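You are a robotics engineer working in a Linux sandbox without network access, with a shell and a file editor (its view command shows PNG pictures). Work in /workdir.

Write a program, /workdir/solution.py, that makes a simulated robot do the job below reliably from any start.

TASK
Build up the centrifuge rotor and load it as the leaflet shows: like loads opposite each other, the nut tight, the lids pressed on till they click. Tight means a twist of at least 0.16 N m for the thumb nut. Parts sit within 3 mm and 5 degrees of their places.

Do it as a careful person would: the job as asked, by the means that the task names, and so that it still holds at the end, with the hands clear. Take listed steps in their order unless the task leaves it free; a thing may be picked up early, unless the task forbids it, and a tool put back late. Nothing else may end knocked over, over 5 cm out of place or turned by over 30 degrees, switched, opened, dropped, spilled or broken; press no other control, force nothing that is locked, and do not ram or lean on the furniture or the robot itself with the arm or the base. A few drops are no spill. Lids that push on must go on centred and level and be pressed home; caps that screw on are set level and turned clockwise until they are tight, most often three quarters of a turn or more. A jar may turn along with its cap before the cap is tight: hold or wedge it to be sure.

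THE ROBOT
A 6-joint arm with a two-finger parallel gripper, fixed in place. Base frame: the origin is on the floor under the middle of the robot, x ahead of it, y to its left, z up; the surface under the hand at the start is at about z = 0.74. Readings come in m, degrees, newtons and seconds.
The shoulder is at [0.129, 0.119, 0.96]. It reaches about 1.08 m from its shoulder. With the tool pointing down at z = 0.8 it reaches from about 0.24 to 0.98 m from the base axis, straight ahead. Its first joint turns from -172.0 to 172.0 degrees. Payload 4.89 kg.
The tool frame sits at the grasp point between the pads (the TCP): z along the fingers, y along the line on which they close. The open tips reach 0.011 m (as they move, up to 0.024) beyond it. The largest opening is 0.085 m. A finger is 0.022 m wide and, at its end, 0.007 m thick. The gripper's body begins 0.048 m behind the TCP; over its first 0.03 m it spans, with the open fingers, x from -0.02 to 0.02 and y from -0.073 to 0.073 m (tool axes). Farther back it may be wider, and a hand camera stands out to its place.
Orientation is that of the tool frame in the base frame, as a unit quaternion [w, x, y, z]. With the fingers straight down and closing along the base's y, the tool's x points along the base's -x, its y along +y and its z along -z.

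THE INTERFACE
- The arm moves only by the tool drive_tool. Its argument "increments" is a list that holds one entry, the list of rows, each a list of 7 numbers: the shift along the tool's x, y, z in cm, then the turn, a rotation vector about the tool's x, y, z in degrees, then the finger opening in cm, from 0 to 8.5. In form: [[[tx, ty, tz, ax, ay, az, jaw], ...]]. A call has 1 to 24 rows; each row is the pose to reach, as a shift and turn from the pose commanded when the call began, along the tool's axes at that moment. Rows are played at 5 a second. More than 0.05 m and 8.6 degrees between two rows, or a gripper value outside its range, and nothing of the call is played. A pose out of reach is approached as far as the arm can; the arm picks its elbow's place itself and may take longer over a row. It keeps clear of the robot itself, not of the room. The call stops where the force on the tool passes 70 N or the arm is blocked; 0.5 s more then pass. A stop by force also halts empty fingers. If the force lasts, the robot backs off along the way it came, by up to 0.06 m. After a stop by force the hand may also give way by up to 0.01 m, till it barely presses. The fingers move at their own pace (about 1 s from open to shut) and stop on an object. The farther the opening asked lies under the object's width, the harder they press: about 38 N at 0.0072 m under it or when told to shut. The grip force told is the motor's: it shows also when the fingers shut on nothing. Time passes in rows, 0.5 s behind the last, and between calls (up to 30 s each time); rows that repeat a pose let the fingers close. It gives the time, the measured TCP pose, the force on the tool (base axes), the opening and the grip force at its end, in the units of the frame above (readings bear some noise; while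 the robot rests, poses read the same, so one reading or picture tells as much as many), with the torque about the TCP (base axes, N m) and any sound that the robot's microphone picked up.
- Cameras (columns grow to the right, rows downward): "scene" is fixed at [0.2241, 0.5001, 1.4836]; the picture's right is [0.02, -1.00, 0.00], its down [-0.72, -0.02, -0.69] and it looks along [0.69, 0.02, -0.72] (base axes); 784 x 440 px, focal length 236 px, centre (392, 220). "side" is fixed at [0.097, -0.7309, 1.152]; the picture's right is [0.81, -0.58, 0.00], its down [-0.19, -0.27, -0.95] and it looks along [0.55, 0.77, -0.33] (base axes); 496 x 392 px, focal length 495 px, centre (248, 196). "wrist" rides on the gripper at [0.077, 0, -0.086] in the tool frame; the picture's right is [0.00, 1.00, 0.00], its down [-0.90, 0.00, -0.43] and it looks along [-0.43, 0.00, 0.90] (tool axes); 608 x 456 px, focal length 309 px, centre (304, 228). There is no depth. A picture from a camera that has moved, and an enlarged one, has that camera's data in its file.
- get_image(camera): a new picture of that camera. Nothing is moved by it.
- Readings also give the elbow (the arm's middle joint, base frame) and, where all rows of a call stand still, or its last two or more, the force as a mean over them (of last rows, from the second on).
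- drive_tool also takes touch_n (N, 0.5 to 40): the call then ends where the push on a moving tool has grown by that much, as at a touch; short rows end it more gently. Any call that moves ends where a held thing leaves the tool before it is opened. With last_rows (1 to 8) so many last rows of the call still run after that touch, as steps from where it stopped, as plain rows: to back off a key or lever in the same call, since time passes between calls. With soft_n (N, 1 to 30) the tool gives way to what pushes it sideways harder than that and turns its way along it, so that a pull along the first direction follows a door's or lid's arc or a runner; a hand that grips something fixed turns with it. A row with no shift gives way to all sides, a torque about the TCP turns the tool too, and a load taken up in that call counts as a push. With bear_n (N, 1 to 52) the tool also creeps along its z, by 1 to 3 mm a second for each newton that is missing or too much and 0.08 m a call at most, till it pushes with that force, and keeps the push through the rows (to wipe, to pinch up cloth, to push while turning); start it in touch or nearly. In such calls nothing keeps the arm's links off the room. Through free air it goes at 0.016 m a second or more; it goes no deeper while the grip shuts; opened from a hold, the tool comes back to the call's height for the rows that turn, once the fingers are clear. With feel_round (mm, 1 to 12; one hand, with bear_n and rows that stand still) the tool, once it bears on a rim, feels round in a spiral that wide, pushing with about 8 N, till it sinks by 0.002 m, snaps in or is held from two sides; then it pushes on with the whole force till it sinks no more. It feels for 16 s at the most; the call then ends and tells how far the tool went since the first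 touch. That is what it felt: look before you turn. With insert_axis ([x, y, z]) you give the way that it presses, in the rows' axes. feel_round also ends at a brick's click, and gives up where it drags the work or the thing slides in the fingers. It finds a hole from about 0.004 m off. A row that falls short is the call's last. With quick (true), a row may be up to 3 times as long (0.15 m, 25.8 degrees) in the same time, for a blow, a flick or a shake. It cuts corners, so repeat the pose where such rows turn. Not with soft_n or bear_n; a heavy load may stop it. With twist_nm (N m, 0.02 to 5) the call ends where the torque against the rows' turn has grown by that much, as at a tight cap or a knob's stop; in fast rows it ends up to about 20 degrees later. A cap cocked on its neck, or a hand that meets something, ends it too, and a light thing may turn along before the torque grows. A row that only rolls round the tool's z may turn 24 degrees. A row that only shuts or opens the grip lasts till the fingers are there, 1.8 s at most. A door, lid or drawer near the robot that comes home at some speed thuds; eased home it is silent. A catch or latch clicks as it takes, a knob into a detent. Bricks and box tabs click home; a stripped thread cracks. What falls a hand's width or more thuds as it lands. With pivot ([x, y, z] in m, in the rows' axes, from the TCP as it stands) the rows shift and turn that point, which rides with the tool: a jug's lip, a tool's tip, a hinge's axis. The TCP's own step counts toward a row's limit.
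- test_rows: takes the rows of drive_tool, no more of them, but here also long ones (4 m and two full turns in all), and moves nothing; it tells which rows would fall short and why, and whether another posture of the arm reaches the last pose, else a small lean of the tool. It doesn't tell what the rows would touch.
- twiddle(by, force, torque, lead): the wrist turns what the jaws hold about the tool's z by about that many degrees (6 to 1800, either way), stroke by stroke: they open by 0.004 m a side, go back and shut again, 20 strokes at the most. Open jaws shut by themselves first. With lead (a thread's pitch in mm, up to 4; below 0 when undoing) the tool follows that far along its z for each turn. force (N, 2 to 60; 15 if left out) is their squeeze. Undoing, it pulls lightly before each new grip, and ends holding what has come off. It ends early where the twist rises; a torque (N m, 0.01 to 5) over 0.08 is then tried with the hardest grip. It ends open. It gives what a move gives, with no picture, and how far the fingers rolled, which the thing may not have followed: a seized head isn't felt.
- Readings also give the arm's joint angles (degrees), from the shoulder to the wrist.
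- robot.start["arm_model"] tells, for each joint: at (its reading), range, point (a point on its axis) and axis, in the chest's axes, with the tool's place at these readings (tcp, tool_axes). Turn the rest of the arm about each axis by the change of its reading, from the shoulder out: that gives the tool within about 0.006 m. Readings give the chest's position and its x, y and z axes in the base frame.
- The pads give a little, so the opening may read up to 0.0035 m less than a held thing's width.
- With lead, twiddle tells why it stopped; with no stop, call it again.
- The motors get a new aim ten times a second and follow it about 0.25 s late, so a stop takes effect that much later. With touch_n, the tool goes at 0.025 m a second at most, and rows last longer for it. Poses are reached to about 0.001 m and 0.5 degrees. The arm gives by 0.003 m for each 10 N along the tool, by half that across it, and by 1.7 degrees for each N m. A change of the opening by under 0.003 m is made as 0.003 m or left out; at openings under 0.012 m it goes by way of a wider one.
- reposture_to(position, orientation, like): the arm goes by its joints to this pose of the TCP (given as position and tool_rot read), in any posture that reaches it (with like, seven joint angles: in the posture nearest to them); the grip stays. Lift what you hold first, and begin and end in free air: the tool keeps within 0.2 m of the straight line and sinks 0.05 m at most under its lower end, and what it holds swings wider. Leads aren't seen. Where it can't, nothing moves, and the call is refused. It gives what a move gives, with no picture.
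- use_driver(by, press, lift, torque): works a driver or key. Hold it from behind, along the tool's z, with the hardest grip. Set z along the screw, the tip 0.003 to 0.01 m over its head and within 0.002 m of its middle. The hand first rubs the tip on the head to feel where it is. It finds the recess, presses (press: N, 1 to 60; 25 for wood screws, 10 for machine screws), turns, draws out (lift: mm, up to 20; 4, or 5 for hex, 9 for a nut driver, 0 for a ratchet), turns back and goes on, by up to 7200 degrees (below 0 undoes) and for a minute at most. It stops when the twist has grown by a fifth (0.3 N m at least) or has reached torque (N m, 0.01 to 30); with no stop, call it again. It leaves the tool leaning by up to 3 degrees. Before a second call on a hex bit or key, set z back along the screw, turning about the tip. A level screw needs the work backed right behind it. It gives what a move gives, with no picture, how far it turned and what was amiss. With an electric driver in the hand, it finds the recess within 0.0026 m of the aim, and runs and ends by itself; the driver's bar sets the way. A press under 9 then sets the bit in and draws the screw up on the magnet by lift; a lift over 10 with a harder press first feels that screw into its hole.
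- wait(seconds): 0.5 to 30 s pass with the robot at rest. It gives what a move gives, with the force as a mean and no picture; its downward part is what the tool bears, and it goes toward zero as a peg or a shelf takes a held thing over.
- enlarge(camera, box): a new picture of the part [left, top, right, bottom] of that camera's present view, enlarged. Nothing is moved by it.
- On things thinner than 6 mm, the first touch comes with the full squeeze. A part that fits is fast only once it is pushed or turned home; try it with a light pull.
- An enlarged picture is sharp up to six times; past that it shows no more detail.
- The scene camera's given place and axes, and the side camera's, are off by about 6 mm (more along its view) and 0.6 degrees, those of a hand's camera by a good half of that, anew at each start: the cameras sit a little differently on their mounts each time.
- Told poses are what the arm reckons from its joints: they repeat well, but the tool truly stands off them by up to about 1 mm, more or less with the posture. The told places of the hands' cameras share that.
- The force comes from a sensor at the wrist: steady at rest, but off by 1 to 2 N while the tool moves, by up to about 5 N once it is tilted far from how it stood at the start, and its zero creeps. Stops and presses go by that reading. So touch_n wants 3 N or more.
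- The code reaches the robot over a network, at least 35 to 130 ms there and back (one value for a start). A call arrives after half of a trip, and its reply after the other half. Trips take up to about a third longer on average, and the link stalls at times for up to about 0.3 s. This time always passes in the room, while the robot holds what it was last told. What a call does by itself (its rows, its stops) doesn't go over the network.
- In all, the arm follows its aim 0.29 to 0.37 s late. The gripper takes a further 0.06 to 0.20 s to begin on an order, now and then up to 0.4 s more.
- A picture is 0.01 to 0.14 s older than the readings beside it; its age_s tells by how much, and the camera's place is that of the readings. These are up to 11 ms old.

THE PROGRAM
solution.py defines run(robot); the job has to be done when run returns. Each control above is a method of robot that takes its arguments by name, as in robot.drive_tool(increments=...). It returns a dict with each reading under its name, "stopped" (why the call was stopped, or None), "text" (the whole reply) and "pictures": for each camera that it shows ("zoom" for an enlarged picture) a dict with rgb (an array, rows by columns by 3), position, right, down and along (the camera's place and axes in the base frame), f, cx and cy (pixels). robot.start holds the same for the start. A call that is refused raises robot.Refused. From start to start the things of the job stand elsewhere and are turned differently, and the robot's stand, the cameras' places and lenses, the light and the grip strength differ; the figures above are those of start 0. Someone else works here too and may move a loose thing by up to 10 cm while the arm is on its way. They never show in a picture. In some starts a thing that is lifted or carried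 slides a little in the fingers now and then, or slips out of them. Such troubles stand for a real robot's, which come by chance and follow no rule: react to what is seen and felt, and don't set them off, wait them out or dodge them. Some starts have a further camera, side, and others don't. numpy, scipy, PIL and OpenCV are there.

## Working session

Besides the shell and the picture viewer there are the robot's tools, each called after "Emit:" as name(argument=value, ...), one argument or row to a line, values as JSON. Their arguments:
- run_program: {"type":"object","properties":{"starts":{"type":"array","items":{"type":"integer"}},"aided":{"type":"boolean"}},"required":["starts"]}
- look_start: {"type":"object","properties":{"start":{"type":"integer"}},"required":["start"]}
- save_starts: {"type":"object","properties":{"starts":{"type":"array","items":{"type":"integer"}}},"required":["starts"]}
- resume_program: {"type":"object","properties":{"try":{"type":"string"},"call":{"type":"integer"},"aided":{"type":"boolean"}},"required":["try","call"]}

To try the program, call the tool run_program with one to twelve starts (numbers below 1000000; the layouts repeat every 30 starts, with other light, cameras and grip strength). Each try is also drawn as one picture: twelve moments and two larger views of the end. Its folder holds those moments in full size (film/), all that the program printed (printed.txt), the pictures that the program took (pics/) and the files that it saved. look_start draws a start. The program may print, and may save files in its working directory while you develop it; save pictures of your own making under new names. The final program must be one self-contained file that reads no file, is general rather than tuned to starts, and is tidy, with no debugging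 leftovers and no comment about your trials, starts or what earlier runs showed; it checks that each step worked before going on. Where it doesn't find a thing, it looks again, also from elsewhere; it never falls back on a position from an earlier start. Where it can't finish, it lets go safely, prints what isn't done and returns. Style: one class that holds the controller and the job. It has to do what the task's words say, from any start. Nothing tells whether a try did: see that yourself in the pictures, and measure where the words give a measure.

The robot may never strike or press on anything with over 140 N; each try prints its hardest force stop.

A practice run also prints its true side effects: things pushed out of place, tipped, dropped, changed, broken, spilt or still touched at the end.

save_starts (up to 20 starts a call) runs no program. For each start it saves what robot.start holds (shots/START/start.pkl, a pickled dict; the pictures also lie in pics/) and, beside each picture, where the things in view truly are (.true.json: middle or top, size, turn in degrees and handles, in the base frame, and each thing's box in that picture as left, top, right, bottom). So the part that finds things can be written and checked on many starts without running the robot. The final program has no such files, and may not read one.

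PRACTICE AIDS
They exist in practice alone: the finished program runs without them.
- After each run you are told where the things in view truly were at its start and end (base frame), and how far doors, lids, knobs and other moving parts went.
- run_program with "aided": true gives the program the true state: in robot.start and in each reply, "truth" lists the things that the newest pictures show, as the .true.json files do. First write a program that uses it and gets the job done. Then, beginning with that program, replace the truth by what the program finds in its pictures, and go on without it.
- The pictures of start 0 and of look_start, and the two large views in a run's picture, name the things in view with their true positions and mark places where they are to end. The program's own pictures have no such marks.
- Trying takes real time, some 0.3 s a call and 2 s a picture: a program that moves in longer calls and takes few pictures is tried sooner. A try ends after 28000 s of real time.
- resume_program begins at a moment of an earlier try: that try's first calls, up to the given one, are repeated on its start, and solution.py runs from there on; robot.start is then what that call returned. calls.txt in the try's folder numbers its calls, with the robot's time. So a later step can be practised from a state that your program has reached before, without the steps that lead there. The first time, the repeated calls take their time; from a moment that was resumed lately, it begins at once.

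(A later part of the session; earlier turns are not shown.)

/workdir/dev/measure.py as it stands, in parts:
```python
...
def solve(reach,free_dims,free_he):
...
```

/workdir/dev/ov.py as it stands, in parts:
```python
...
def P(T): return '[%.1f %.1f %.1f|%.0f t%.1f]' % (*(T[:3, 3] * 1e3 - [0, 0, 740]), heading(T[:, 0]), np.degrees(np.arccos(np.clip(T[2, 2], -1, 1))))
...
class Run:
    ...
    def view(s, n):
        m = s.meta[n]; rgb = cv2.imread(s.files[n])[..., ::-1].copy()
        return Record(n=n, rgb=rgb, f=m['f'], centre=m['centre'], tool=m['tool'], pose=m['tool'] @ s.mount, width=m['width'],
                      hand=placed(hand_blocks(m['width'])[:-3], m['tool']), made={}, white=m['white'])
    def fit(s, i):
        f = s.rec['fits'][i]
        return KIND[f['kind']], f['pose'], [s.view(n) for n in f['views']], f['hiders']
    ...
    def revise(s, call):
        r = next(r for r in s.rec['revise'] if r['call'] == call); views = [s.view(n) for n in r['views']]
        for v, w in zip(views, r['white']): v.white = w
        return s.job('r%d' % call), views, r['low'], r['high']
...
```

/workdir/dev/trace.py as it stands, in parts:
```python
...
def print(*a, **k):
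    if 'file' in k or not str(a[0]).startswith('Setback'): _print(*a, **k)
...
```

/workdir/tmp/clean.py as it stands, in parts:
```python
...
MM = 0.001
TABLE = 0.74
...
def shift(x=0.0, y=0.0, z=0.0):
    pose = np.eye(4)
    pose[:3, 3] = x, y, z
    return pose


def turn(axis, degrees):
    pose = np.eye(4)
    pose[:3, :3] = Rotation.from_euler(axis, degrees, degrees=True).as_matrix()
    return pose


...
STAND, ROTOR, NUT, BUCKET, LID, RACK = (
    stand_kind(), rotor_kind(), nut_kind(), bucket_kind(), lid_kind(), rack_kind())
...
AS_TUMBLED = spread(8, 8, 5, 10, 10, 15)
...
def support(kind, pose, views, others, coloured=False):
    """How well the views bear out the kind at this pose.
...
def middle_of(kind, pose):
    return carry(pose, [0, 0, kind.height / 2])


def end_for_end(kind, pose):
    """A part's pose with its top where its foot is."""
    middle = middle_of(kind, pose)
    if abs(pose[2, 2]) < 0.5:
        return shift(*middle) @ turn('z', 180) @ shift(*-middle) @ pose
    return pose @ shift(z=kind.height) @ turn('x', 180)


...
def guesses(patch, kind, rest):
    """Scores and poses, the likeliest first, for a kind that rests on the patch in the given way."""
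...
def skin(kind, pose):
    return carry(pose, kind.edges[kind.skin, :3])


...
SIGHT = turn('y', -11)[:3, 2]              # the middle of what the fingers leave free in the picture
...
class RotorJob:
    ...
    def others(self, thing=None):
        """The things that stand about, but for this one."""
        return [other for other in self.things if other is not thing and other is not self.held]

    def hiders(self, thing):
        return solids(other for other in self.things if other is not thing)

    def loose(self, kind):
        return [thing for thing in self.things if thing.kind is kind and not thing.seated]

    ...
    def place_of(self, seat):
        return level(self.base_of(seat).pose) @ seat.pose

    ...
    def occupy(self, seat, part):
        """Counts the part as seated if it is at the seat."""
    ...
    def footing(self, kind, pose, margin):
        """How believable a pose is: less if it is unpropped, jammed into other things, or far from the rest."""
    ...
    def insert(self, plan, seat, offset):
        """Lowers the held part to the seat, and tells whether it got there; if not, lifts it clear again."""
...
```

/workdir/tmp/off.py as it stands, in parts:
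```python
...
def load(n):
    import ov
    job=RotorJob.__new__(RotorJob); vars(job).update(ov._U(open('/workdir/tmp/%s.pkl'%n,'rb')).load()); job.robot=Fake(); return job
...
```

View /workdir/tmp/m.png

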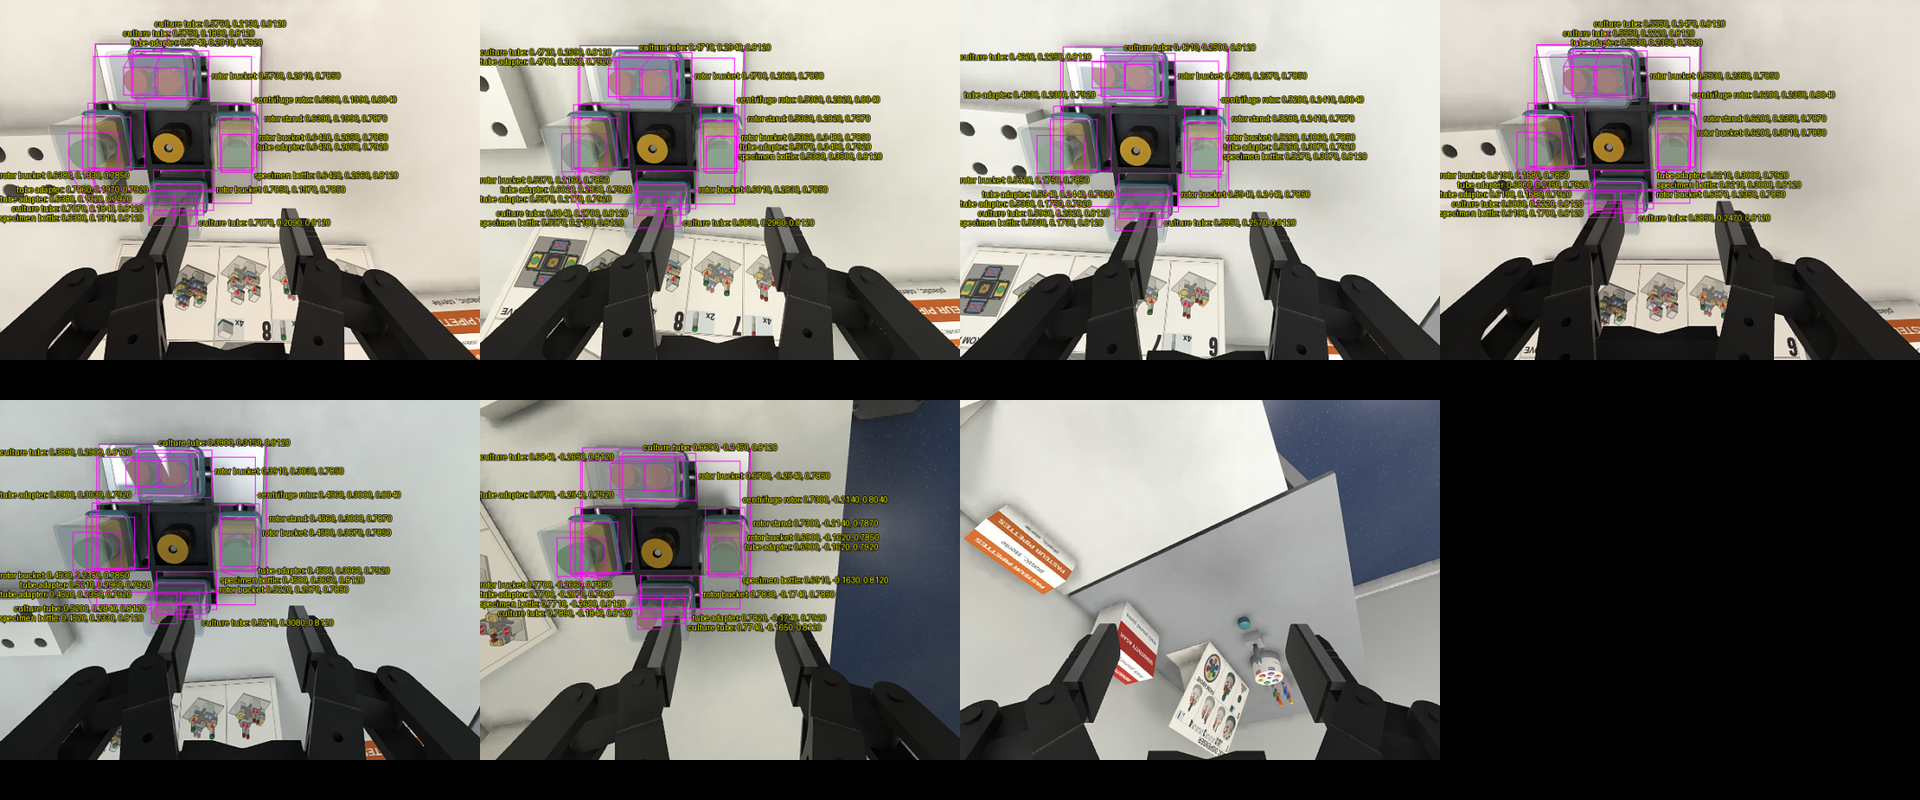

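```bash
cd /workdir; cat dev/p5_find.py
```

```text
# ---------------------------------------------------------------- fitting shapes to pictures

HUES = {'red': (0, 20, 0.4), 'yellow': (45, 19, 0.45), 'green': (135, 27, 0.33),
        'teal': (186, 20, 0.2), 'blue': (222, 17, 0.4)}


def tint(view, paint):
    """Where a view shows one of the parts' colours, as 0 or 255."""
    if paint not in view.made:
        balanced = cv2.GaussianBlur(view.rgb, (0, 0), 0.7) / view.white.astype(np.float32)
        hue, sat, value = cv2.split(cv2.cvtColor(balanced, cv2.COLOR_RGB2HSV))
        masks = {name: (np.abs((hue + 180 - middle) % 360 - 180) < half) & (sat > least) & (value > 0.16)
                 for name, (middle, half, least) in HUES.items()}
        masks['black'] = (value < 0.36) & ((sat < 0.35) | (value < 0.16))
        masks['plain'] = (value > 0.3) & (sat < 0.2)
        for name, mask in masks.items():
            view.made[name] = cv2.dilate(mask * np.uint8(255), np.ones((3, 3))) & unhidden(view)
    return view.made[paint]


def unhidden(view):
    """Where the hand leaves the view free, as 0 or 255."""
    if 'free' not in view.made:
        rows, cols = view.rgb.shape[:2]
        eye, pixels = view.pose[:3, 3], np.mgrid[4:cols:8, 4:rows:8].T
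        hidden = behind(eye + rays(view, pixels).reshape(-1, 3), eye, view.hand, 2 * MM)
        view.made['free'] = cv2.resize(~hidden.reshape(pixels.shape[:2]) * np.uint8(255), (cols, rows))
    return view.made['free']


def edge_runs(view):
    """How the edges in a view run if they are level, as the cosine and sine of twice the angle."""
    if 'runs' not in view.made:
        rows, cols = view.rgb.shape[:2]
        picture = cv2.GaussianBlur(view.rgb.astype(np.float32), (0, 0), 0.7)
        u, v = ((np.arange(n, dtype=np.float32) + 0.5 - float(c)) / float(view.f)
                for n, c in zip((cols, rows), view.centre))
        du, dv = cv2.Sobel(picture, -1, 1, 0), cv2.Sobel(picture, -1, 0, 1)
        dx, dy = (du * (a - c * u[None, :, None]) + dv * (b - c * v[:, None, None])
                  for a, b, c in view.pose[:2, :3].tolist())
        runs = cv2.merge([np.einsum('ijk,ijk->ij', a, b) for a, b in ((dx + dy, dx - dy), (dx, 2 * dy))])
        runs /= (np.einsum('ijk,ijk->ij', dx, dx) + np.einsum('ijk,ijk->ij', dy, dy)
                 + float(0.2 * view.white.mean()) ** 2)[..., None]
        runs = cv2.GaussianBlur(runs, (0, 0), 1.6 * MM * view.f / (view.pose[2, 3] - TABLE))
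        view.made['runs'] = runs * (unhidden(view) > 0)[..., None]
    return view.made['runs']


def warped(view, image, origin, right, down, size):
    """An image of the view, laid on the plane grid with this origin and these steps."""
    lens = np.array([[view.f, 0, view.centre[0] - 0.5], [0, view.f, view.centre[1] - 0.5], [0, 0, 1]])
    matrix = lens @ view.pose[:3, :3].T @ np.c_[right, down, origin - view.pose[:3, 3]]
    return cv2.warpPerspective(image, matrix, size, flags=cv2.INTER_LINEAR | cv2.WARP_INVERSE_MAP)


def misfit(view, kind, pose, reach, others):
    """For each edge sample in view: its point, the way it is pulled, how far, and the weight."""
    edges = moved(kind.edges[showing(view, kind, pose, view.hand + others)], pose)
    if len(edges) < 12:
        return None
    pixels, across, offset, strength, scale = match_edges(view, edges, reach)
    local = carry(inverse(view.pose), edges[:, :3])
    pull = np.c_[across, -(across * local[:, :2]).sum(1) / local[:, 2]] @ view.pose[:3, :3].T
    miss = offset * scale
    length = edges[:, 14] * np.linalg.norm(np.cross(edges[:, 3:6], unit(edges[:, :3] - view.pose[:3, 3])), axis=1)
    weight = strength * length / max(0.02, length.sum() / 6) / (1 + (miss / np.maximum(reach / 2, scale)) ** 2) ** 2
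    blur = np.hypot(0.4 * MM, 0.8 * scale)
    return Record(points=edges[:, :3], pixels=pixels, across=across, painted=edges[:, 13] > 0, length=length,
                  pull=pull, miss=miss, weight=4 * weight / blur ** 2, scale=scale, blur=blur,
                  met=strength * np.exp(-(miss / blur) ** 2))


def distinct_length(found):
    """The length that each sample stands for, shared out where several edges fall on one line."""
    apart = (found.pixels[:, None] - found.pixels) * found.scale[:, None, None]
    across = dot(apart, found.across[:, None])
    along = np.sqrt(np.abs(dot(apart, apart) - across ** 2))
    near = np.exp(-(across / (2 * found.blur[:, None])) ** 2) * np.maximum(0, 1 - along / 0.006)
    return found.length / np.maximum(1, near @ found.length / 0.006)


def spread(x, y, z, about_x, about_y, about_z):
    """What is expected of a pose's error (mm, degrees), as a covariance."""
    return np.diag(np.r_[np.array([x, y, z]) * MM, np.radians([about_x, about_y, about_z])] ** 2)


ON_TABLE = spread(20, 20, 0.01, 0.01, 0.01, 30)
AS_LYING = spread(8, 8, 0.2, 0.3, 0.3, 15)
AS_TUMBLED = spread(8, 8, 5, 10, 10, 15)
AS_FITTED = spread(3, 3, 0.2, 0.3, 0.3, 3)
AS_HELD = spread(0.5, 0.5, 0.5, 1.0, 0.3, 1.0)
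CHANCE = 0.2                               # the share of edges that clutter shows anyway


def fit(kind, pose, views, others, prior=ON_TABLE, frame=None, reaches=(4, 3, 2, 1.2, 0.8)):
    """The pose near the given one at which the kind's edges best meet those in the views."""
    frame = shift(*middle_of(kind, pose)) if frame is None else frame
    local, six, firmness = inverse(frame) @ pose, np.zeros(6), np.linalg.inv(prior)
    for reach in reaches:
        matrix, vector = firmness.copy(), -firmness @ six
        for found in filter(None, (misfit(view, kind, pose, reach * MM, others) for view in views)):
            pull = found.pull @ frame[:3, :3]
            rows = np.c_[pull, np.cross(carry(inverse(frame), found.points), pull)]
            matrix += rows.T @ (rows * found.weight[:, None])
            vector += rows.T @ (found.weight * found.miss)
        six = as_six(nudge(np.linalg.solve(matrix, vector)) @ nudge(six))
        pose = frame @ nudge(six) @ local
    return pose


def support(kind, pose, views, others, coloured=False):
    """How well the views bear out the kind at this pose.

    Gives the share of its edges that they show, less if asked and the colour is wrong, the
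    length of these edges, and a rating that grows with both.
    """
    met = total = shown = painted = count = 1e-9
    for view in views:
        found = misfit(view, kind, pose, 1.0 * MM, others)
        if found:
            length = distinct_length(found)
            met, total, count = met + found.met @ length, total + length.sum(), count + 1
            if coloured:
                shown += read(tint(view, kind.paint), found.pixels[None])[0] / 255 @ (found.painted * length)
                painted += found.painted @ length
    met *= np.clip(shown / (0.35 * painted), kind.clear, 1)
    return Record(kind=kind, pose=pose, share=met / (total + 0.001), length=total + 0.001,
                  rating=(met - CHANCE * total) / np.sqrt(count))


def best_fit(kind, starts, views, others, prior, frame=None):
    """The best share of edges shown and its pose, from pairs of a handicap and a pose to begin at."""
    best, rank, usual = None, -1, None
    for handicap, start in starts:
        if rank < 0.95 - 5 * handicap:
            found = support(kind, fit(kind, start, views, others, prior, frame), views, others)
            usual = usual or found.length
            value = CHANCE + (found.share - CHANCE) * min(found.length / usual, 1.5) - handicap
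            if value > rank:
                best, rank = found, value
    return best.share, best.pose


def middle_of(kind, pose):
    return carry(pose, [0, 0, kind.height / 2])


def end_for_end(kind, pose):
    """A part's pose with its top where its foot is."""
    middle = middle_of(kind, pose)
    if abs(pose[2, 2]) < 0.5:
        return shift(*middle) @ turn('z', 180) @ shift(*-middle) @ pose
    return pose @ shift(z=kind.height) @ turn('x', 180)


CELL, RISE = 0.003, 0.005


def patch_of(views, low, high):
    """The part of the table between two corners, as these views show it."""
    size = tuple(int(count) for count in (np.array(high) - low) / CELL)
    return Record(views=views, low=np.array(low), size=size, maps={})


def level_map(patch, storey, name):
    """The mean of the views' edge runs, or of a colour, at a height over a patch of the table."""
    if (storey, name) not in patch.maps:
        grid = np.r_[patch.low, TABLE + storey * RISE], [CELL, 0, 0], [0, CELL, 0], patch.size
        total = np.zeros(patch.size[::-1] + (1 + (name == 'runs'),), np.float32)
        for view in patch.views:
            image = edge_runs(view) if name == 'runs' else unhidden(view) if name == 'free' else tint(view, name)
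            cv2.accumulate(warped(view, image, *grid), total)
        layers = cv2.split(total)
        if name != 'free':
            count = level_map(patch, storey, 'free')[0] + 80
            layers = [layer * (255 if name == 'runs' else 1) / count for layer in layers]
        patch.maps[storey, name] = layers
    return patch.maps[storey, name]


def guesses(patch, kind, rest):
    """Scores and poses, the likeliest first, for a kind that rests on the patch in the given way."""
    above = Record(pose=shift(z=3) @ turn('x', 180), f=100, centre=np.array([50, 50]), rgb=np.zeros((100, 100)))
    edges = moved(kind.edges[showing(above, kind, rest)], rest)
    edges = edges[np.unique(np.round(edges[:, :3] / (kind.radius / 5 + MM)), axis=0, return_index=True)[1]]
    painted = edges[edges[:, 13] > 0]
    painted = painted[::len(painted) // 12 + 1]
    span = (kind.period or 1) if abs(rest[2, 2]) > 0.9 else 360
    extent = np.hypot(edges[:, 0], edges[:, 1]).max()
    pad = int(extent / CELL) + 2
    height, width = patch.size[1] - 2 * pad, patch.size[0] - 2 * pad

    def window(edge, name):
        col, row = np.round(edge[:2] / CELL).astype(int) + pad
        return [layer[row:row + height, col:col + width] for layer in level_map(patch, round(edge[2] / RISE), name)]

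    best, best_yaw, score, colour = np.zeros((4, height, width), np.float32)
    for yaw in np.linspace(0, span, int(np.radians(span) * extent / 0.006) + 1, endpoint=False):
        score[:] = colour[:] = 0
        for edge in moved(edges, turn('z', yaw)):
            angle = 2 * np.arctan2(edge[3], -edge[4])
            for layer, factor in zip(window(edge, 'runs'), (np.cos(angle), np.sin(angle))):
                cv2.scaleAdd(layer, factor / len(edges), score, score)
        for edge in moved(painted, turn('z', yaw)):
            cv2.scaleAdd(window(edge, kind.paint)[0], 1 / (0.6 * len(painted)), colour, colour)
        score *= np.clip(colour, kind.clear, 1, out=colour)
        best_yaw[score > best] = yaw
        np.maximum(best, score, out=best)
    peaks = np.argwhere((best == cv2.dilate(best, np.ones((7, 7)))) & (best > 0.1))
    for row, col in sorted(peaks.tolist(), key=lambda peak: -best[tuple(peak)])[:60]:
        x, y = patch.low + (np.array([col, row]) + pad) * CELL
        yield best[row, col], shift(x, y, TABLE) @ turn('z', best_yaw[row, col]) @ rest


def raised_points(one, other):
    """Points above the table that two views from side by side both show clearly."""
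    base = other.pose[:3, 3] - one.pose[:3, 3]
    right = unit(base)
    down = unit(np.cross(right, UP))
    ahead, f, size = np.cross(right, down), 260, (760, 480)
    corner = ahead - (size[0] * right + size[1] * down) / (2 * f)
    greys, frees = ([warped(view, image(view), view.pose[:3, 3] + corner, right / f, down / f, size)
                     for view in (one, other)]
                    for image in (lambda view: cv2.cvtColor(view.rgb, cv2.COLOR_RGB2GRAY), unhidden))
    least = int(f * np.linalg.norm(base) / (one.pose[2, 3] - TABLE + 0.9))
    matcher = cv2.StereoBM_create(80, 11)
    matcher.setMinDisparity(least)
    matcher.setTextureThreshold(900)
    matcher.setUniquenessRatio(25)
    matcher.setDisp12MaxDiff(1)
    matcher.setSpeckleWindowSize(60)
    matcher.setSpeckleRange(12)
    disparity = matcher.compute(*greys) / 16
    frees = [cv2.erode(free, np.ones((15, 15))) > 200 for free in frees]
    rows, cols = np.nonzero((disparity > least) & frees[0])
    disparity = disparity[rows, cols]
    points = one.pose[:3, 3] + ((corner + (cols[:, None] * right + rows[:, None] * down) / f)
                                * (f * np.linalg.norm(base) / disparity)[:, None])
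    return points[frees[1][rows, cols - disparity.astype(int)] & (points[:, 2] > TABLE + 0.025)]


def solids(things):
    return [piece for thing in things for piece in placed(thing.kind.solid, thing.pose)]


def hulls(things):
    return [piece for thing in things for piece in placed(thing.kind.hull, thing.pose)]


def skin(kind, pose):
    return carry(pose, kind.edges[kind.skin, :3])


def clearance(kind, pose, things):
    """The room between a part at this pose and the things; below zero if they overlap."""
    def body(kind, pose):
        return np.vstack([skin(kind, pose), *[where[:3, 3] for where, _ in placed(kind.hull, pose)]])

    def racked(kind, pose, other):
        return other is RACK and not kind.period and pose[2, 2] > 0.9

    near = [thing for thing in things
            if np.linalg.norm(thing.pose[:2, 3] - pose[:2, 3]) < thing.kind.radius + kind.radius + 0.13
            and not racked(kind, pose, thing.kind) and not racked(thing.kind, thing.pose, kind)]
    return min([gap(body(kind, pose), hulls(near)),
                *[gap(body(thing.kind, thing.pose), placed(kind.hull, pose)) for thing in near]])


def as_laid_out(kind):
    """How a kind is most likely found: lids on their side, tubes in the rack, all else upright."""
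    return [shift(z=0.005)] if kind is TUBE else [kind.rests[kind is LID]]


def lying_flat(kind):
    return kind.rests + as_laid_out(kind) * (kind is TUBE)


def tumbled(kind):
    """The ways in which a part that fell may lie: flat or leaning, on the table or on other things."""
    if not kind.grips:
        return []
    leaning = [grounded(kind.edges, turn('x', tip) @ turn('z', spin)) for tip in range(15, 180, 15)
               for spin in np.linspace(0, kind.period, int(kind.period / 22 * np.sin(np.radians(tip))) + 1, False)]
    return [shift(z=z * MM) @ rest for z in (0, 12, 30, 50, 70, 90, 110) for rest in kind.rests + leaning]


def stuck_above(seat, place):
    """The poses in which a part may have got stuck on its way down to a seat at this place."""
    centre = shift(z=seat.kind.height / 2)
    tips = [np.eye(4)] + [turn(axis, sign * tip) for axis in 'xy' for sign in (1, -1) for tip in (15, 30, 45, 60)]
    return [place @ shift(z=rise) @ centre @ tip @ inverse(centre)
            for rise in np.arange(0.008, seat.entry + 0.02, 0.01) for tip in tips]


def camera_mount(mount, views, marks):
    """The hand camera's place in the tool frame on which the views agree about the marks' tops.

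    Gives the mount and the typical disagreement that is left (m).
    """
    tops = np.array([carry(mark.pose, [0, 0, mark.kind.height]) for mark in marks])
    sightings = []
    for view, (k, mark) in itertools.product(views, enumerate(marks)):
        others = solids(other for other in marks if other is not mark)
        shown = len(showing(view, mark.kind, mark.pose, view.hand + others))
        if shown > 0.8 * len(showing(view, mark.kind, mark.pose)) > 30:
            prior = spread(30, 30, 12, 1, 1, 10)
            pose = fit(mark.kind, mark.pose, [view], others, prior, reaches=(8, 6, 4, 3, 2, 1.2))
            if support(mark.kind, pose, [view], others, True).share > 0.4:
                top = carry(inverse(view.pose), carry(pose, [0, 0, mark.kind.height]))
                sightings.append((inverse(view.tool), k, top[:2] / top[2]))
    if len(sightings) < 12:
        return mount, np.inf
    backs, index, seen = (np.array(column) for column in zip(*sightings))

    def misses(x):
        points = np.c_[tops[:, :2] + x[6:].reshape(-1, 2) * MM, tops[:, 2], np.ones(len(tops))][index]
        local = np.einsum('nij,nj->ni', inverse(mount @ nudge(x[:6] * MM)) @ backs, points)
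        return np.r_[((local[:, :2] / local[:, 2:3] - seen) / 0.001).ravel(), x[:6] / 10]

    best = optimize.least_squares(misses, np.zeros(6 + 2 * len(marks)), loss='soft_l1')
    return mount @ nudge(best.x[:6] * MM), np.median(np.abs(best.fun)) * 0.001
```

```bash
cd /workdir; for f in tmp/off.py tmp/o2.py tmp/o3.py tmp/tc4.py; do echo "## $f"; cat $f; done
```

```text
## tmp/off.py
"""rebuilds the job of a run without harness from its pictures"""
import sys,json,pickle; sys.path.insert(0,'/workdir/dev')
from ov import *
d='/workdir/runs/035_start148'
calls=[l.split() for l in open(d+'/calls.txt')]
pc=[int(c[0]) for c in calls if c[3] in('get_image','enlarge')]
fs=[f for f in sorted(glob.glob(d+'/pics/*.png'),key=lambda f:int(f.split('/')[-1].split('_')[0])) if not f.split('/')[-1].startswith('000_')]
def shot(f):
    s=json.load(open(f[:-3]+'json')); s['rgb']=cv2.imread(f)[...,::-1].copy(); return s
def view(job,call):
    s=shot(fs[pc.index(call)]); tool=camera_pose(s)@inverse(job.told_mount)
    return Record(rgb=s['rgb'], f=s['f'], centre=np.array([s['cx'], s['cy']]), tool=tool, pose=tool@job.mount, hand=placed(hand_blocks(.085)[:-3], tool), made={}, white=job.cast*max(np.percentile(s['rgb'][::4, ::4].mean(2), 92), 30))
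class Pk(pickle.Pickler):
    def persistent_id(s,o):
        for k in KINDS:
            if o is k: return k.name
def save(job,n): Pk(open('/workdir/tmp/%s.pkl'%n,'wb')).dump({k:v for k,v in vars(job).items() if k not in('robot','drive','travel','look_at','picture')})
def load(n):
    import ov
    job=RotorJob.__new__(RotorJob); vars(job).update(ov._U(open('/workdir/tmp/%s.pkl'%n,'rb')).load()); job.robot=Fake(); return job
if __name__=='__main__':
    st=pickle.load(open('/workdir/shots/28/start.pkl','rb')) if os.path.exists('/workdir/shots/28/start.pkl') else pickle.load(open(glob.glob('/workdir/runs/*_start118/rec.pkl')[0],'rb'))['start']
    rob=Fake(); rob.start=st; job=RotorJob(rob)
    job.first=shot(d+'/pics/000_wrist.png')
    print(job.told_mount.round(4), camera_pose(job.first)[:3,3], camera_pose(st['pictures']['wrist'])[:3,3])
    it=iter(pc); job.drive=lambda *a,**k:None; job.look_at=lambda *a:None; job.picture=lambda:view(job,next(it))
    job.survey(); print([t.kind.name[:3]+P(t.pose) for t in job.things]); save(job,'j148')
## tmp/o2.py
import sys; sys.path.insert(0,'/workdir/tmp')
from off import *
def state(n):
    job=load('j148')
    T=job.things; rot=job.loose(ROTOR)[0]
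    rot.pose=job.place_of(job.seats[0])@turn('z',90); job.occupy(job.seats[0],rot)
    nut=job.loose(NUT)[0]; nut.pose=job.place_of(job.seats[1])@shift(z=-.009); job.seats[1].part=nut; nut.seated=job.seats[1].done=True
    B=sorted(job.loose(BUCKET),key=lambda b:-b.pose[1,3])
    job.things=job.others(B[1])
    for b,s in list(zip([B[0],B[2],B[3]],[job.seats[2],job.seats[3],job.seats[5]] if n==1 else [job.seats[2],job.seats[3],job.seats[5]]))[:n]:
        b.pose=job.place_of(s); job.occupy(s,b)
    return job
if __name__=='__main__':
  imgs=[]
  for n,cs in [(1,(267,270,273,276)),(3,(478,481,484,487))][int(sys.argv[1]):][:1]:
    job=state(n); print([t.kind.name[:3]+P(t.pose) for t in job.things if t.kind is BUCKET])
    views=[view(job,c) for c in cs]; found=[]
    cand=job.candidates
    def c(patch,kind,rests):
        r=cand(patch,kind,rests); found.extend(r); return r
    job.candidates=c; t=time.time()
    p=np.array([.47,.33]); job.revise(views,p-.24,p+.24,(lying_flat,.42),(tumbled,.3))
    print(time.time()-t,'missing',[k.name for k in KINDS if job.missing(k)],[t.kind.name[:3]+P(t.pose) for t in job.things if t.stray])
    job.things=[t for t in job.things if not t.stray]
    for f in sorted(found,key=lambda f:-f.rating)[:6]:
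        print(P(f.pose),(middle_of(f.kind,f.pose)*1e3).round(),'q%.2f r%.2f foot %.2f clear %.1f'%(f.share,f.rating,job.footing(f.kind,f.pose,.003),1e3*clearance(f.kind,f.pose,job.things)))
    f=max(found,key=lambda f:f.rating); np.save('tmp/b148_%d.npy'%n,f.pose)
    for v in views: v=crop(v,[.478,.333,.779],.09,400); imgs.append(draw(v,BUCKET,f.pose,job.hiders(None)))
  montage(imgs,4,(400,400),'/workdir/tmp/m%s.png'%sys.argv[1])
## tmp/o3.py
import sys; sys.path.insert(0,'/workdir/tmp')
from o2 import *
job=state(1); print([P(job.place_of(s)) for s in job.seats[2:6]])
views=[view(job,c) for c in (267,270,273,276)]
H=job.hiders(None); best=[]
for yaw in range(-110,-60,10):
  for tip in (55,65,75,85):
    p=shift(.478,.333,.779)@turn('z',yaw)@turn('y',tip)@shift(z=-.033)
    best.append(support(BUCKET,fit(BUCKET,p,views,H,AS_TUMBLED,reaches=(8,6,5,4,3,2,1.5)),views,H,True))
best.sort(key=lambda f:-f.rating)
for f in best[:8]: print(P(f.pose),(middle_of(f.kind,f.pose)*1e3).round(),'q%.2f r%.2f foot %.2f %.2f clear %.1f low %.1f'%(f.share,f.rating,job.footing(f.kind,f.pose,.003),job.footing(f.kind,f.pose,.012),1e3*clearance(f.kind,f.pose,job.things),1e3*(skin(BUCKET,f.pose)[:,2].min()-TABLE)))
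T=best[0].pose; np.save('tmp/b148.npy',T); print(T.round(3))
montage([draw(crop(v,[.478,.333,.779],.09,400),BUCKET,T,H) for v in views],4,(400,400))
p=np.array([.47,.33]); patch=patch_of(views,p-.24,p+.24)
allg=[(s,g,i) for i,rest in enumerate(tumbled(BUCKET)) for s,g in guesses(patch,BUCKET,rest)]
allg.sort(key=lambda g:-g[0]); print(len(allg),[round(float(allg[k][0]),3) for k in (0,100,300,1000,3000)])
def dist(g):
    return min((np.linalg.norm(middle_of(BUCKET,g)-middle_of(BUCKET,T))*1e3,np.degrees(np.linalg.norm(as_six(inverse(T@s)@g)[3:]))) for s in (np.eye(4),turn('z',180),))
def ang(g): return min(np.degrees(np.linalg.norm(as_six(inverse(T@s)@g)[3:])) for s in (np.eye(4),turn('z',180),turn('x',180),turn('y',180)))
n=0
for k,(s,g,i) in enumerate(allg):
    if dist(g)[0]<14 and ang(g)<25: print(k,'%.3f'%s,P(g),'%.0f mm %.0f deg'%(dist(g)[0],ang(g)),'foot',job.footing(BUCKET,g,.012)); n+=1
    if n>12: break
print([(round(float(s),2),(middle_of(BUCKET,g)*1e3).round().tolist()) for s,g,i in allg[:300:15]])
## tmp/tc4.py
import sys; sys.path.insert(0,'dev'); sys.path.insert(0,'tmp')
from ov import *
for a in sys.argv[1:]:
    name,call=a.split(':'); call=int(call)
    r=Run(name); job,views,low,high=r.revise(call); t0=time.process_time()
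    before=list(job.things); F=[]; c=job.candidates; job.candidates=lambda *a:(lambda x:(F.extend(x),x)[1])(c(*a))
    job.revise(views,low,high,(lying_flat,.42),(tumbled,.3))
    print(name,call,'%.0fs'%(time.process_time()-t0),'missing',[k.name for k in KINDS for _ in range(job.missing(k))])
    print('   gone',[t.kind.name+P(t.pose) for t in before if not any(t is u for u in job.things)])
    new=[t for t in job.things if not any(t is u for u in before)]
    print('   new ',[t.kind.name+P(t.pose)+''.join(' q%.2f r%.2f'%(f.share,f.rating) for f in F if f.pose is t.pose) for t in new],flush=True)
    job.things=[t for t in job.things if not any(t is u for u in new)]; shown=[]
    for k in KINDS:
        fs=[f for f in sorted(F,key=lambda f:-f.rating) if f.kind is k]; seen=[]
        for f in fs:
            if len(seen)<4 and all(np.linalg.norm(middle_of(k,f.pose)-middle_of(k,g.pose))>0.01 or abs(f.pose[:3,2]@g.pose[:3,2]-1)>.05 for g in seen):
                seen.append(f); print('      ',k.name,P(f.pose),'q%.2f r%.2f'%(f.share,f.rating),'foot %.2f'%job.footing(k,f.pose,3*MM),middle_of(k,f.pose).round(3))
        shown+=seen[:1]
    montage([draw(crop(v,middle_of(f.kind,f.pose),0.09,340),f.kind,f.pose,job.hiders(None)) for f in shown for v in views],4,(340,340),'/workdir/tmp/m_%s_%d.png'%(name,call))
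```

```bash
cd /workdir; cat dev/ov.py | head -90; grep -n "def gap" -A14 dev/p*.py
```

```text
"""ov.py RUN fit# | vN ... : overlay montage of recorded fits -> tmp/m.png"""
import os, sys, pickle, glob, time, cv2, numpy as np
sys.path.insert(0, '/workdir/tmp')
import clean
from clean import *
KIND = {k.name: k for k in KINDS}
class _U(pickle.Unpickler):
    def persistent_load(s, n): return KIND[n]
def P(T): return '[%.1f %.1f %.1f|%.0f t%.1f]' % (*(T[:3, 3] * 1e3 - [0, 0, 740]), heading(T[:, 0]), np.degrees(np.arccos(np.clip(T[2, 2], -1, 1))))
class Fake:
    Refused = KeyError
    def test_rows(s, **k): return {}
class Run:
    def __init__(s, name):
        s.dir = glob.glob('/workdir/runs/%s' % name)[0]
        s.rec = pickle.load(open(s.dir + '/rec.pkl', 'rb'))
        s.files = [f for f in sorted(glob.glob(s.dir + '/pics/*.png'), key=lambda f: int(f.split('/')[-1].split('_')[0])) if not f.split('/')[-1].startswith('000_')]
        s.meta = {v['n']: v for v in s.rec['views']}
        s.files = s.files[len(s.files) - len(s.meta):]
        s.mount = s.rec['views'][-1]['mount']
    def view(s, n):
        m = s.meta[n]; rgb = cv2.imread(s.files[n])[..., ::-1].copy()
        return Record(n=n, rgb=rgb, f=m['f'], centre=m['centre'], tool=m['tool'], pose=m['tool'] @ s.mount, width=m['width'],
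                      hand=placed(hand_blocks(m['width'])[:-3], m['tool']), made={}, white=m['white'])
    def fit(s, i):
        f = s.rec['fits'][i]
        return KIND[f['kind']], f['pose'], [s.view(n) for n in f['views']], f['hiders']
    def job(s, tag):
        state, room = _U(open('%s/snap/%s.pkl' % (s.dir, tag), 'rb')).load()
        job = RotorJob.__new__(RotorJob); job.blocked = []; job.searched = None; job.shoved = np.zeros(3); vars(job).update(state); job.robot = Fake()
        job.room = np.load('%s/snap/%s' % (s.dir, room)).astype(float)
        c = '%s/snap/c%s' % (s.dir, room); job.clutter = np.load(c).astype(float) if os.path.exists(c) else np.repeat(np.argwhere(job.room == 0) * ROOM_CELL + ROOM_LOW, 4, 0)
        return job
    def revise(s, call):
        r = next(r for r in s.rec['revise'] if r['call'] == call); views = [s.view(n) for n in r['views']]
        for v, w in zip(views, r['white']): v.white = w
        return s.job('r%d' % call), views, r['low'], r['high']
def draw(view, kind, pose, hiders=(), img=None, col=(255, 0, 255)):
    img = view.rgb.copy() if img is None else img
    e = moved(kind.edges[showing(view, kind, pose, view.hand + list(hiders))], pose)
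    for p in project(view, e[:, :3])[0]:
        cv2.circle(img, tuple(int(v) for v in (p - .5) * 16), 14, col, -1, cv2.LINE_AA, 4)
    return img
def crop(view, point, half=0.08, size=300):
    """a view cut out round a point"""
    c, d = project(view, np.array(point)); h = view.f * half / d; k = size / (2 * h)
    rgb = cv2.warpAffine(view.rgb, np.array([[k, 0, -k * (c[0] - h) + (k - 1) / 2], [0, k, -k * (c[1] - h) + (k - 1) / 2]]), (size, size), flags=cv2.INTER_CUBIC)
    return Record(**{**vars(view), 'rgb': rgb, 'f': view.f * k, 'centre': (view.centre - c + h) * k, 'made': {}})
def montage(imgs, cols=3, size=(608, 456), out='/workdir/tmp/m.png'):
    imgs = [cv2.resize(i, size, interpolation=cv2.INTER_AREA) for i in imgs]
    cols = min(cols, len(imgs))
    while len(imgs) % cols: imgs.append(imgs[0] * 0)
    cv2.imwrite(out, np.vstack([np.hstack(imgs[i:i + cols]) for i in range(0, len(imgs), cols)])[..., ::-1])
def label(img, t):
    cv2.putText(img, t, (5, 22), 0, .6, (0, 0, 0), 4); cv2.putText(img, t, (5, 22), 0, .6, (255, 255, 0), 1); return img
if __name__ == '__main__':
    r = Run(sys.argv[1]); imgs = []
    for a in sys.argv[2:]:
        if a[0] == 'v':
            imgs.append(label(r.view(int(a[1:])).rgb, a)); continue
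        kind, pose, views, hiders = r.fit(int(a))
        for v in views[:4]: imgs.append(label(draw(v, kind, pose, hiders), '#%s v%d' % (a, v.n)))
    montage(imgs, 2 if len(imgs) == 4 else 3, (480, 360))
dev/p1_geom.py:159:def gap(points, blocks, far=0.05):
dev/p1_geom.py-160-    """The least distance from the points to the blocks, up to far; below zero if inside."""
dev/p1_geom.py-161-    least = far
dev/p1_geom.py-162-    low, high = points.min(0), points.max(0)
dev/p1_geom.py-163-    for pose, half in blocks:
dev/p1_geom.py-164-        if np.linalg.norm(np.clip(pose[:3, 3], low, high) - pose[:3, 3]) < np.linalg.norm(half) + least:
dev/p1_geom.py-165-            x, y, z = np.abs(pose[:3, :3].T @ (points - pose[:3, 3]).T) - half[:, None]
dev/p1_geom.py-166-            outside = np.sqrt(sum(np.maximum(e, 0) ** 2 for e in (x, y, z)))
dev/p1_geom.py-167-            least = min(least, (outside + np.minimum(np.maximum(np.maximum(x, y), z), 0)).min())
dev/p1_geom.py-168-    return least
```

```bash
cd /workdir; mkdir -p tmp/bench; cat > tmp/bench.py <<'EOF'
import sys; sys.path.insert(0,'/workdir/dev'); sys.path.insert(0,'/workdir/tmp')
from ov import *
import copy
def case(a):
    if a.startswith('148'):
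        import o2, off
        n=int(a[-1]); job=off.load('j148')
        rot=job.loose(ROTOR)[0]; rot.pose=job.place_of(job.seats[0])@turn('z',90); job.occupy(job.seats[0],rot)
        nut=job.loose(NUT)[0]; nut.pose=job.place_of(job.seats[1])@shift(z=-.009); job.seats[1].part=nut; nut.seated=job.seats[1].done=True
        B=sorted(job.loose(BUCKET),key=lambda b:-b.pose[1,3]); job.things=job.others(B[1])
        for b,s in list(zip([B[0],B[2],B[3]],job.seats[2:5]))[:n]: b.pose=job.place_of(s); job.occupy(s,b)
        views=[off.view(job,c) for c in {1:(267,270,273,276),3:(478,481,484,487)}[n]]
        # the point looked at
        A=np.zeros((3,3)); b=np.zeros(3)
        for v in views:
            d=v.tool[:3,:3]@SIGHT; M=np.eye(3)-np.outer(d,d); A+=M; b+=M@v.pose[:3,3]
        p=np.linalg.solve(A,b)[:2]
        return job,views,p-.24,p+.24
    name,call=a.split(':'); return Run(name).revise(int(call))
if __name__=='__main__':
  for a in sys.argv[1:]:
    job,views,low,high=case(a); t0=time.process_time(); c=job.candidates; rec=[]
    def cand(patch,kind,rests):
        if rests is not tumbled: return c(patch,kind,rests)
        G=sorted(((float(s),g) for rest in rests(kind) for s,g in guesses(patch,kind,rest)),key=lambda g:-g[0])
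        import clean; og=clean.guesses; first=[True]
        def fake(*a):
            if first.pop() if first else False: return iter(G)
            return iter([])
        clean.guesses=fake; F=c(patch,kind,rests); clean.guesses=og
        rec.append(dict(kind=kind,G=G,F=F,things=list(job.things),H=job.hiders(None))); return F
    job.candidates=cand; before=list(job.things)
    job.revise(views,low,high,(lying_flat,.42),(tumbled,.3))
    new=[t for t in job.things if not any(t is u for u in before)]
    print(a,'%.0fs'%(time.process_time()-t0),'centre',((np.array(low)+high)/2).round(3),'tumbled',[r['kind'].name for r in rec],'new',[t.kind.name+P(t.pose) for t in new],flush=True)
    for r in rec:
        k=r['kind']; T=[t.pose for t in new if t.kind is k and any(f.pose is t.pose for f in r['F'])]
        if a.startswith('148'): T=[np.load('tmp/b148.npy')] if k is BUCKET else []
        if not T: continue
        T=T[0]; job.things=r['things']; m=middle_of(k,T); ref=support(k,T,views,r['H'],True)
        mids=np.array([middle_of(k,g) for s,g in r['G']]); good=np.zeros(len(mids),bool)
        near=np.nonzero(np.linalg.norm(mids-m,axis=1)<0.022)[0][:250]
        for i in near:
            g=r['G'][i][1]
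            for p in [g]+[end_for_end(k,g)]*int(abs(g[2,2])<.5):
                p=fit(k,p,views,r['H'],AS_TUMBLED,reaches=(8,6,5,4,3,2,1.5))
                if np.linalg.norm(middle_of(k,p)-m)<0.004 and p[:3,2]@T[:3,2]>.99 and support(k,p,views,r['H'],True).rating>0.85*ref.rating: good[i]=True
        foot=np.array([job.footing(k,g,12*MM) for s,g in r['G'][:12000]])
        low_=np.array([skin(k,g)[:,2].min()-TABLE for s,g in r['G']])
        np.savez('tmp/bench/%s.npz'%a.replace(':','_'),score=[s for s,g in r['G']],mids=mids,good=good,foot=foot,low=low_,centre=(np.array(low)+high)/2,m=m)
        print('   ',k.name,'q%.2f r%.2f'%(ref.share,ref.rating),len(mids),'good ranks',np.nonzero(good)[0][:10],'off centre %.0f'%(1e3*np.linalg.norm(m[:2]-(np.array(low)+high)/2)),'low %.0f'%(1e3*(skin(k,T)[:,2].min()-TABLE)),flush=True)
EOF
export OMP_NUM_THREADS=1 OPENBLAS_NUM_THREADS=1
(python3 tmp/bench.py 148_1 022_start28:146 026_start44:310 026_start46:280 026_start45:278 030_start113:260 034_start141:347 020_start22:94 026_start43:95 > tmp/bench/a.txt 2>&1 &
python3 tmp/bench.py 148_3 026_start41:116 027_start41:194 026_start46:665 023_start25:351 026_start45:534 034_start140:328 021_start24:93 028_start44:684 > tmp/bench/b.txt 2>&1 &
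sleep 420); cat tmp/bench/*.txt
```

```text
148_1 139s centre [0.493 0.363] tumbled ['bucket'] new []
    bucket q0.52 r0.20 26187 good ranks [ 6908 16582] off centre 36 low 1
022_start28:146 164s centre [0.428 0.315] tumbled ['bucket'] new ['bucket[438.5 335.6 72.3|-57 t164.2]']
    bucket q0.60 r0.28 24511 good ranks [574] off centre 18 low 0
148_3 134s centre [0.528 0.231] tumbled ['bucket'] new []
    bucket q0.51 r0.21 28665 good ranks [ 2937 12039 15670 15766] off centre 113 low 1
026_start41:116 41s centre [0.553 0.123] tumbled ['nut'] new ['nut[690.9 61.7 9.8|-74 t44.9]']
    nut q0.67 r0.12 504 good ranks [1 2] off centre 147 low -0
027_start41:194 167s centre [0.607 0.125] tumbled ['bucket'] new ['bucket[612.5 144.4 60.4|-97 t49.0]']
```

```bash
cd /workdir; cat dev/trace.py; sed -n 255,270p runs/035_start148/calls.txt | cut -c1-200; cat tmp/bench/*.txt
```

```text
# ================================================================ DEV HARNESS
import pickle, time, traceback, os, json, random
_T0 = time.time(); _LOG = open('log.txt', 'w', buffering=1); _REC = dict(replies=[], fits=[], views=[], revise=[]); _DEPTH = [0]; _NPIC = [0]; _NCALL = [0]
_CFG = json.load(open('/workdir/tmp/cfg.json')) if os.path.exists('/workdir/tmp/cfg.json') else {}
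def _say(*a): print('%4d %4d' % (time.time() - _T0, _NCALL[0]), ' ' * _DEPTH[0], *a, file=_LOG)
def _p(T): return '[%.1f %.1f %.1f|%.0f t%.1f]' % (*(T[:3, 3] * 1e3 - [0, 0, 740]), heading(T[:, 0]), np.degrees(np.arccos(np.clip(T[2, 2], -1, 1))))
def _d(A, B):
    six = as_six(inverse(A) @ B); return '(%.1f %.1f %.1f|%.1f %.1f %.1f)' % (*six[:3] * 1e3, *np.degrees(six[3:]))
class _Stop(BaseException): pass
class _Robot:
    def __init__(s, r): s.r = r; s.start = r.start; s.Refused = r.Refused; s.clock = 0
    def __getattr__(s, name):
        def call(**kw):
            _NCALL[0] += 1
            try: r = getattr(s.r, name)(**kw)
            except s.Refused as e:
                _say('REFUSED', name, str(e)[:200]); _REC['replies'].append((name, kw, 'refused')); raise
            if name in ('get_image', 'enlarge'): _NPIC[0] += 1
            s.clock = r.get('clock', s.clock)
            _REC['replies'].append((name, kw, {k: ({c: {a: b for a, b in p.items() if a != 'rgb'} for c, p in v.items()} if k == 'pictures' else v) for k, v in r.items()}))
            extra = {k: v for k, v in r.items() if k in ('heard', 'would fall short', 'fingers rolled') or k.startswith('out of')}
            if name in ('drive_tool', 'twiddle') and (r['stopped'] or extra):
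                _say('.', name[:5], *[v for k, v in kw.items() if k != 'increments'], 'z %.1f' % (r['position'][2] * 1e3 - 740), r['force'], r['wrist_torque'], r['grip_width'], (r['stopped'] or '').replace('the force on the tool', 'F')[:60 if 'force on' not in (r['stopped'] or '') else 20], str(extra or '')[:150])
            elif extra: _say('.', name, str(extra)[:150])
            return r
        return call
def _trace(name, before=None, after=None):
    f = getattr(RotorJob, name)
    def g(self, *a, **k):
        pre = before(self, *a, **k) if before else None
        if isinstance(pre, str): _say(name, pre)
        _DEPTH[0] += 1
        try: r = f(self, *a, **k)
        except Exception as e:
            if not getattr(e, 'said', 0): _say('!!', name, e if isinstance(e, RuntimeError) else 'BUG ' + traceback.format_exc(), 'clock', self.robot.clock); e.said = 1
            raise
        finally: _DEPTH[0] -= 1
        if after:
            t = after(self, r, pre, *a, **k)
            if t: _say(name, '->', t)
        return r
    setattr(RotorJob, name, g)
_best_fit = best_fit; _LAST = []
def best_fit(kind, starts, views, others, prior, frame=None):
    r = _best_fit(kind, starts, views, others, prior, frame)
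    _REC['fits'].append(dict(call=_NCALL[0], kind=kind.name, pose=r[1], score=r[0], start=starts[0][1], prior=prior, frame=frame, views=[v.n for v in views], hiders=others))
    _LAST[:] = [(r, starts[0][1], frame)]; return r
def _pic(self, r, pre, *a):
    r.n = _NPIC[0] - 1; _REC['views'].append(dict(n=r.n, tool=r.tool, f=r.f, centre=r.centre, width=self.width, white=r.white, mount=self.mount, call=_NCALL[0], held=self.held and self.held.kind.name))
def _confirm(self, r, pre, thing, views, prior):
    if not _LAST: return prior is not ON_TABLE and '%s UNSEEN' % thing.kind.name
    if prior is not ON_TABLE or r < .45: return '%s q%.2f %s %s #%d' % (thing.kind.name, r, _p(_LAST[0][0][1]), _d(_LAST[0][1], _LAST[0][0][1]), len(_REC['fits']) - 1)
def _grip(self, r, pre):
    (q, B), A, F = _LAST[0]
    return 'q%.2f %s foot %s #%d' % (q, _d(np.eye(4), inverse(F) @ B @ inverse(A) @ F), (F[:3, :3].T @ (B[:3, 3] - A[:3, 3]) * 1e3).round(1), len(_REC['fits']) - 1)
def _things(self, *a, **k): return ' '.join('%s%s' % (t.kind.name[:3], _p(t.pose)) for t in self.things if not t.seated) + ' missing ' + str([k.name for k in KINDS if self.missing(k)])
class _P(pickle.Pickler):
    def persistent_id(s, o):
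        for k in KINDS:
            if o is k: return k.name
class _U(pickle.Unpickler):
    def persistent_load(s, n): return next(k for k in KINDS if k.name == n)
def _state(self): return {k: (v if k != 'first' else dict(v, rgb=np.broadcast_to(np.uint8(0), v['rgb'].shape)[..., :0])) for k, v in vars(self).items() if k not in ('robot', 'room', 'clutter')}
def _snap(self, tag):
    os.makedirs('snap', exist_ok=True); key = float(self.room.sum()), self.clutter is None or len(self.clutter)
    if _REC.get('roomkey') != key: _REC['roomkey'] = key; _REC['room'] = 'room%d.npy' % _NCALL[0]; np.save('snap/' + _REC['room'], self.room.astype(np.float16)); np.save('snap/c' + _REC['room'], np.zeros((0, 3)) if self.clutter is None else self.clutter.astype(np.float32))
    _P(open('snap/%s%d.pkl' % (tag, _NCALL[0]), 'wb')).dump((_state(self), _REC['room']))
def _advance(self, seat):
    _snap(self, 'a')
    if time.time() - _T0 > _CFG.get('limit', 3000): raise _Stop('time limit')
    if _CFG.get('until') and seat.kind.name == _CFG['until']: raise _Stop('until')
    return '======== %s %d clock %s' % (seat.kind.name, [s is seat for s in self.seats].index(True), self.robot.clock)
def _revise(self, views, low, high, *rounds):
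    _snap(self, 'r'); _REC['revise'].append(dict(call=_NCALL[0], views=[v.n for v in views], low=low, high=high, ways=[(w.__name__, l) for w, l in rounds], white=[v.white for v in views]))
_trace('picture', None, _pic)
_trace('confirm', lambda s, t, v, p: _LAST.clear(), _confirm)
_trace('measure_grip', None, _grip)
_trace('revise', _revise, lambda s, *a: s.ground is None and _things(s) or 'missing %s' % [k.name for k in KINDS if s.missing(k)])
_FOUND = []
_trace('candidates', None, lambda s, r, *a: _FOUND.extend(r))
_trace('add', None, lambda s, r, pre, k, p: s.ground is not None and k.name + _p(p) + ''.join(' q%.2f r%.2f' % (f.share, f.rating) for f in _FOUND if f.pose is p))
_trace('survey', lambda s: '')
_trace('search', lambda s, p: str(p.round(3)))
_trace('calibrate', None, lambda s, *a: '%s %s' % ((s.mount[:3, 3] * 1e3).round(2), _d(s.told_mount, s.mount)))
_trace('advance', _advance)
_trace('occupy', None, lambda s, r, pre, seat, part: r and 'seat err ' + _d(s.place_of(seat) @ turn('z', 0 if not part.kind.period else part.kind.period * round(heading((inverse(s.place_of(seat)) @ part.pose)[:, 0]) / part.kind.period)), part.pose))
_trace('plan', None, lambda s, r, *a: 'none' if not r else 'cost %.1f (hold %.1f w%d take %.1f o%d lean %d leave %.1f o%d lean %d) %s' % (r.cost, r.hold.cost, r.hold.width, r.take.cost, r.take.opening * 1e3, lean_of(r.take.tool), r.leave.cost, r.leave.opening * 1e3, lean_of(r.leave.tool), _p(r.part.pose)))
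_trace('take', None, lambda s, *a: 'width %.1f clock %s' % (s.width * 1e3, s.robot.clock))
_trace('insert', None, lambda s, r, pre, plan, seat, off: '%s left %.1f' % (r, 1e3 * (s.held.pose[2, 3] - s.place_of(seat)[2, 3])))
_trace('tighten', None, lambda s, r, pre, seat: 'q%.2f %s' % (_LAST[0][0][0], _p(seat.part.pose)))
for _n in ('set_down', 'travel', 'look_at', 'load', 'fetch', 'shove'): _trace(_n)
_print = print
def print(*a, **k):
    if 'file' in k or not str(a[0]).startswith('Setback'): _print(*a, **k)
def run(robot):
    wrapped = _Robot(robot)
    try:
        for folder, call, until in _CFG.get('resumes', []):
            state = _U(open('/workdir/runs/%s/snap/a%d.pkl' % (folder, call), 'rb')).load()[0]
            if np.linalg.norm(state['tool'][:3, 3] - robot.start['position']) < 0.003: _CFG.update(resume=[folder, call], until=until)
        if _CFG.get('resume'):
            folder, call = _CFG['resume']; _NCALL[0] = call
            state, room = _U(open('/workdir/runs/%s/snap/a%d.pkl' % (folder, call), 'rb')).load()
            job = RotorJob.__new__(RotorJob); job.blocked = []; job.searched = None; job.shoved = np.zeros(3); vars(job).update(state); job.robot = wrapped
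            job.room = np.load('/workdir/runs/%s/snap/%s' % (folder, room)).astype(float)
            _c = '/workdir/runs/%s/snap/c%s' % (folder, room); job.clutter = np.load(_c).astype(float) if os.path.exists(_c) else np.repeat(np.argwhere(job.room == 0) * ROOM_CELL + ROOM_LOW, 4, 0)
        else: job = RotorJob(wrapped)
        if _CFG.get('hook'): exec(open(_CFG['hook']).read(), globals()); hook(job)
        job.work()
    except _Stop as e: _say('STOP', e); print('STOP', e)
    except Exception: _say(traceback.format_exc()); print(traceback.format_exc()[-100:])
    finally:
        import resource; _say('END clock %s cpu %.0f rss %d MB' % (wrapped.clock, time.process_time(), resource.getrusage(0).ru_maxrss / 1024))
        _REC['start'] = robot.start; pickle.dump(_REC, open('rec.pkl', 'wb'))
255 585.0 s get_image
256 586.9 s drive_tool
257 587.0 s enlarge
258 588.4 s drive_tool
259 591.6 s drive_tool
260 593.1 s drive_tool
261 594.5 s drive_tool
262 597.4 s drive_tool
263 598.3 s drive_tool
264 600.3 s drive_tool
265 600.4 s test_rows
266 603.9 s drive_tool
267 604.0 s get_image
268 604.2 s test_rows
269 607.7 s drive_tool
270 607.9 s get_image
148_1 139s centre [0.493 0.363] tumbled ['bucket'] new []
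    bucket q0.52 r0.20 26187 good ranks [ 6908 16582] off centre 36 low 1
022_start28:146 164s centre [0.428 0.315] tumbled ['bucket'] new ['bucket[438.5 335.6 72.3|-57 t164.2]']
    bucket q0.60 r0.28 24511 good ranks [574] off centre 18 low 0
148_3 134s centre [0.528 0.231] tumbled ['bucket'] new []
    bucket q0.51 r0.21 28665 good ranks [ 2937 12039 15670 15766] off centre 113 low 1
026_start41:116 41s centre [0.553 0.123] tumbled ['nut'] new ['nut[690.9 61.7 9.8|-74 t44.9]']
    nut q0.67 r0.12 504 good ranks [1 2] off centre 147 low -0
027_start41:194 167s centre [0.607 0.125] tumbled ['bucket'] new ['bucket[612.5 144.4 60.4|-97 t49.0]']
    bucket q0.60 r0.31 29203 good ranks [] off centre 6 low 40
```

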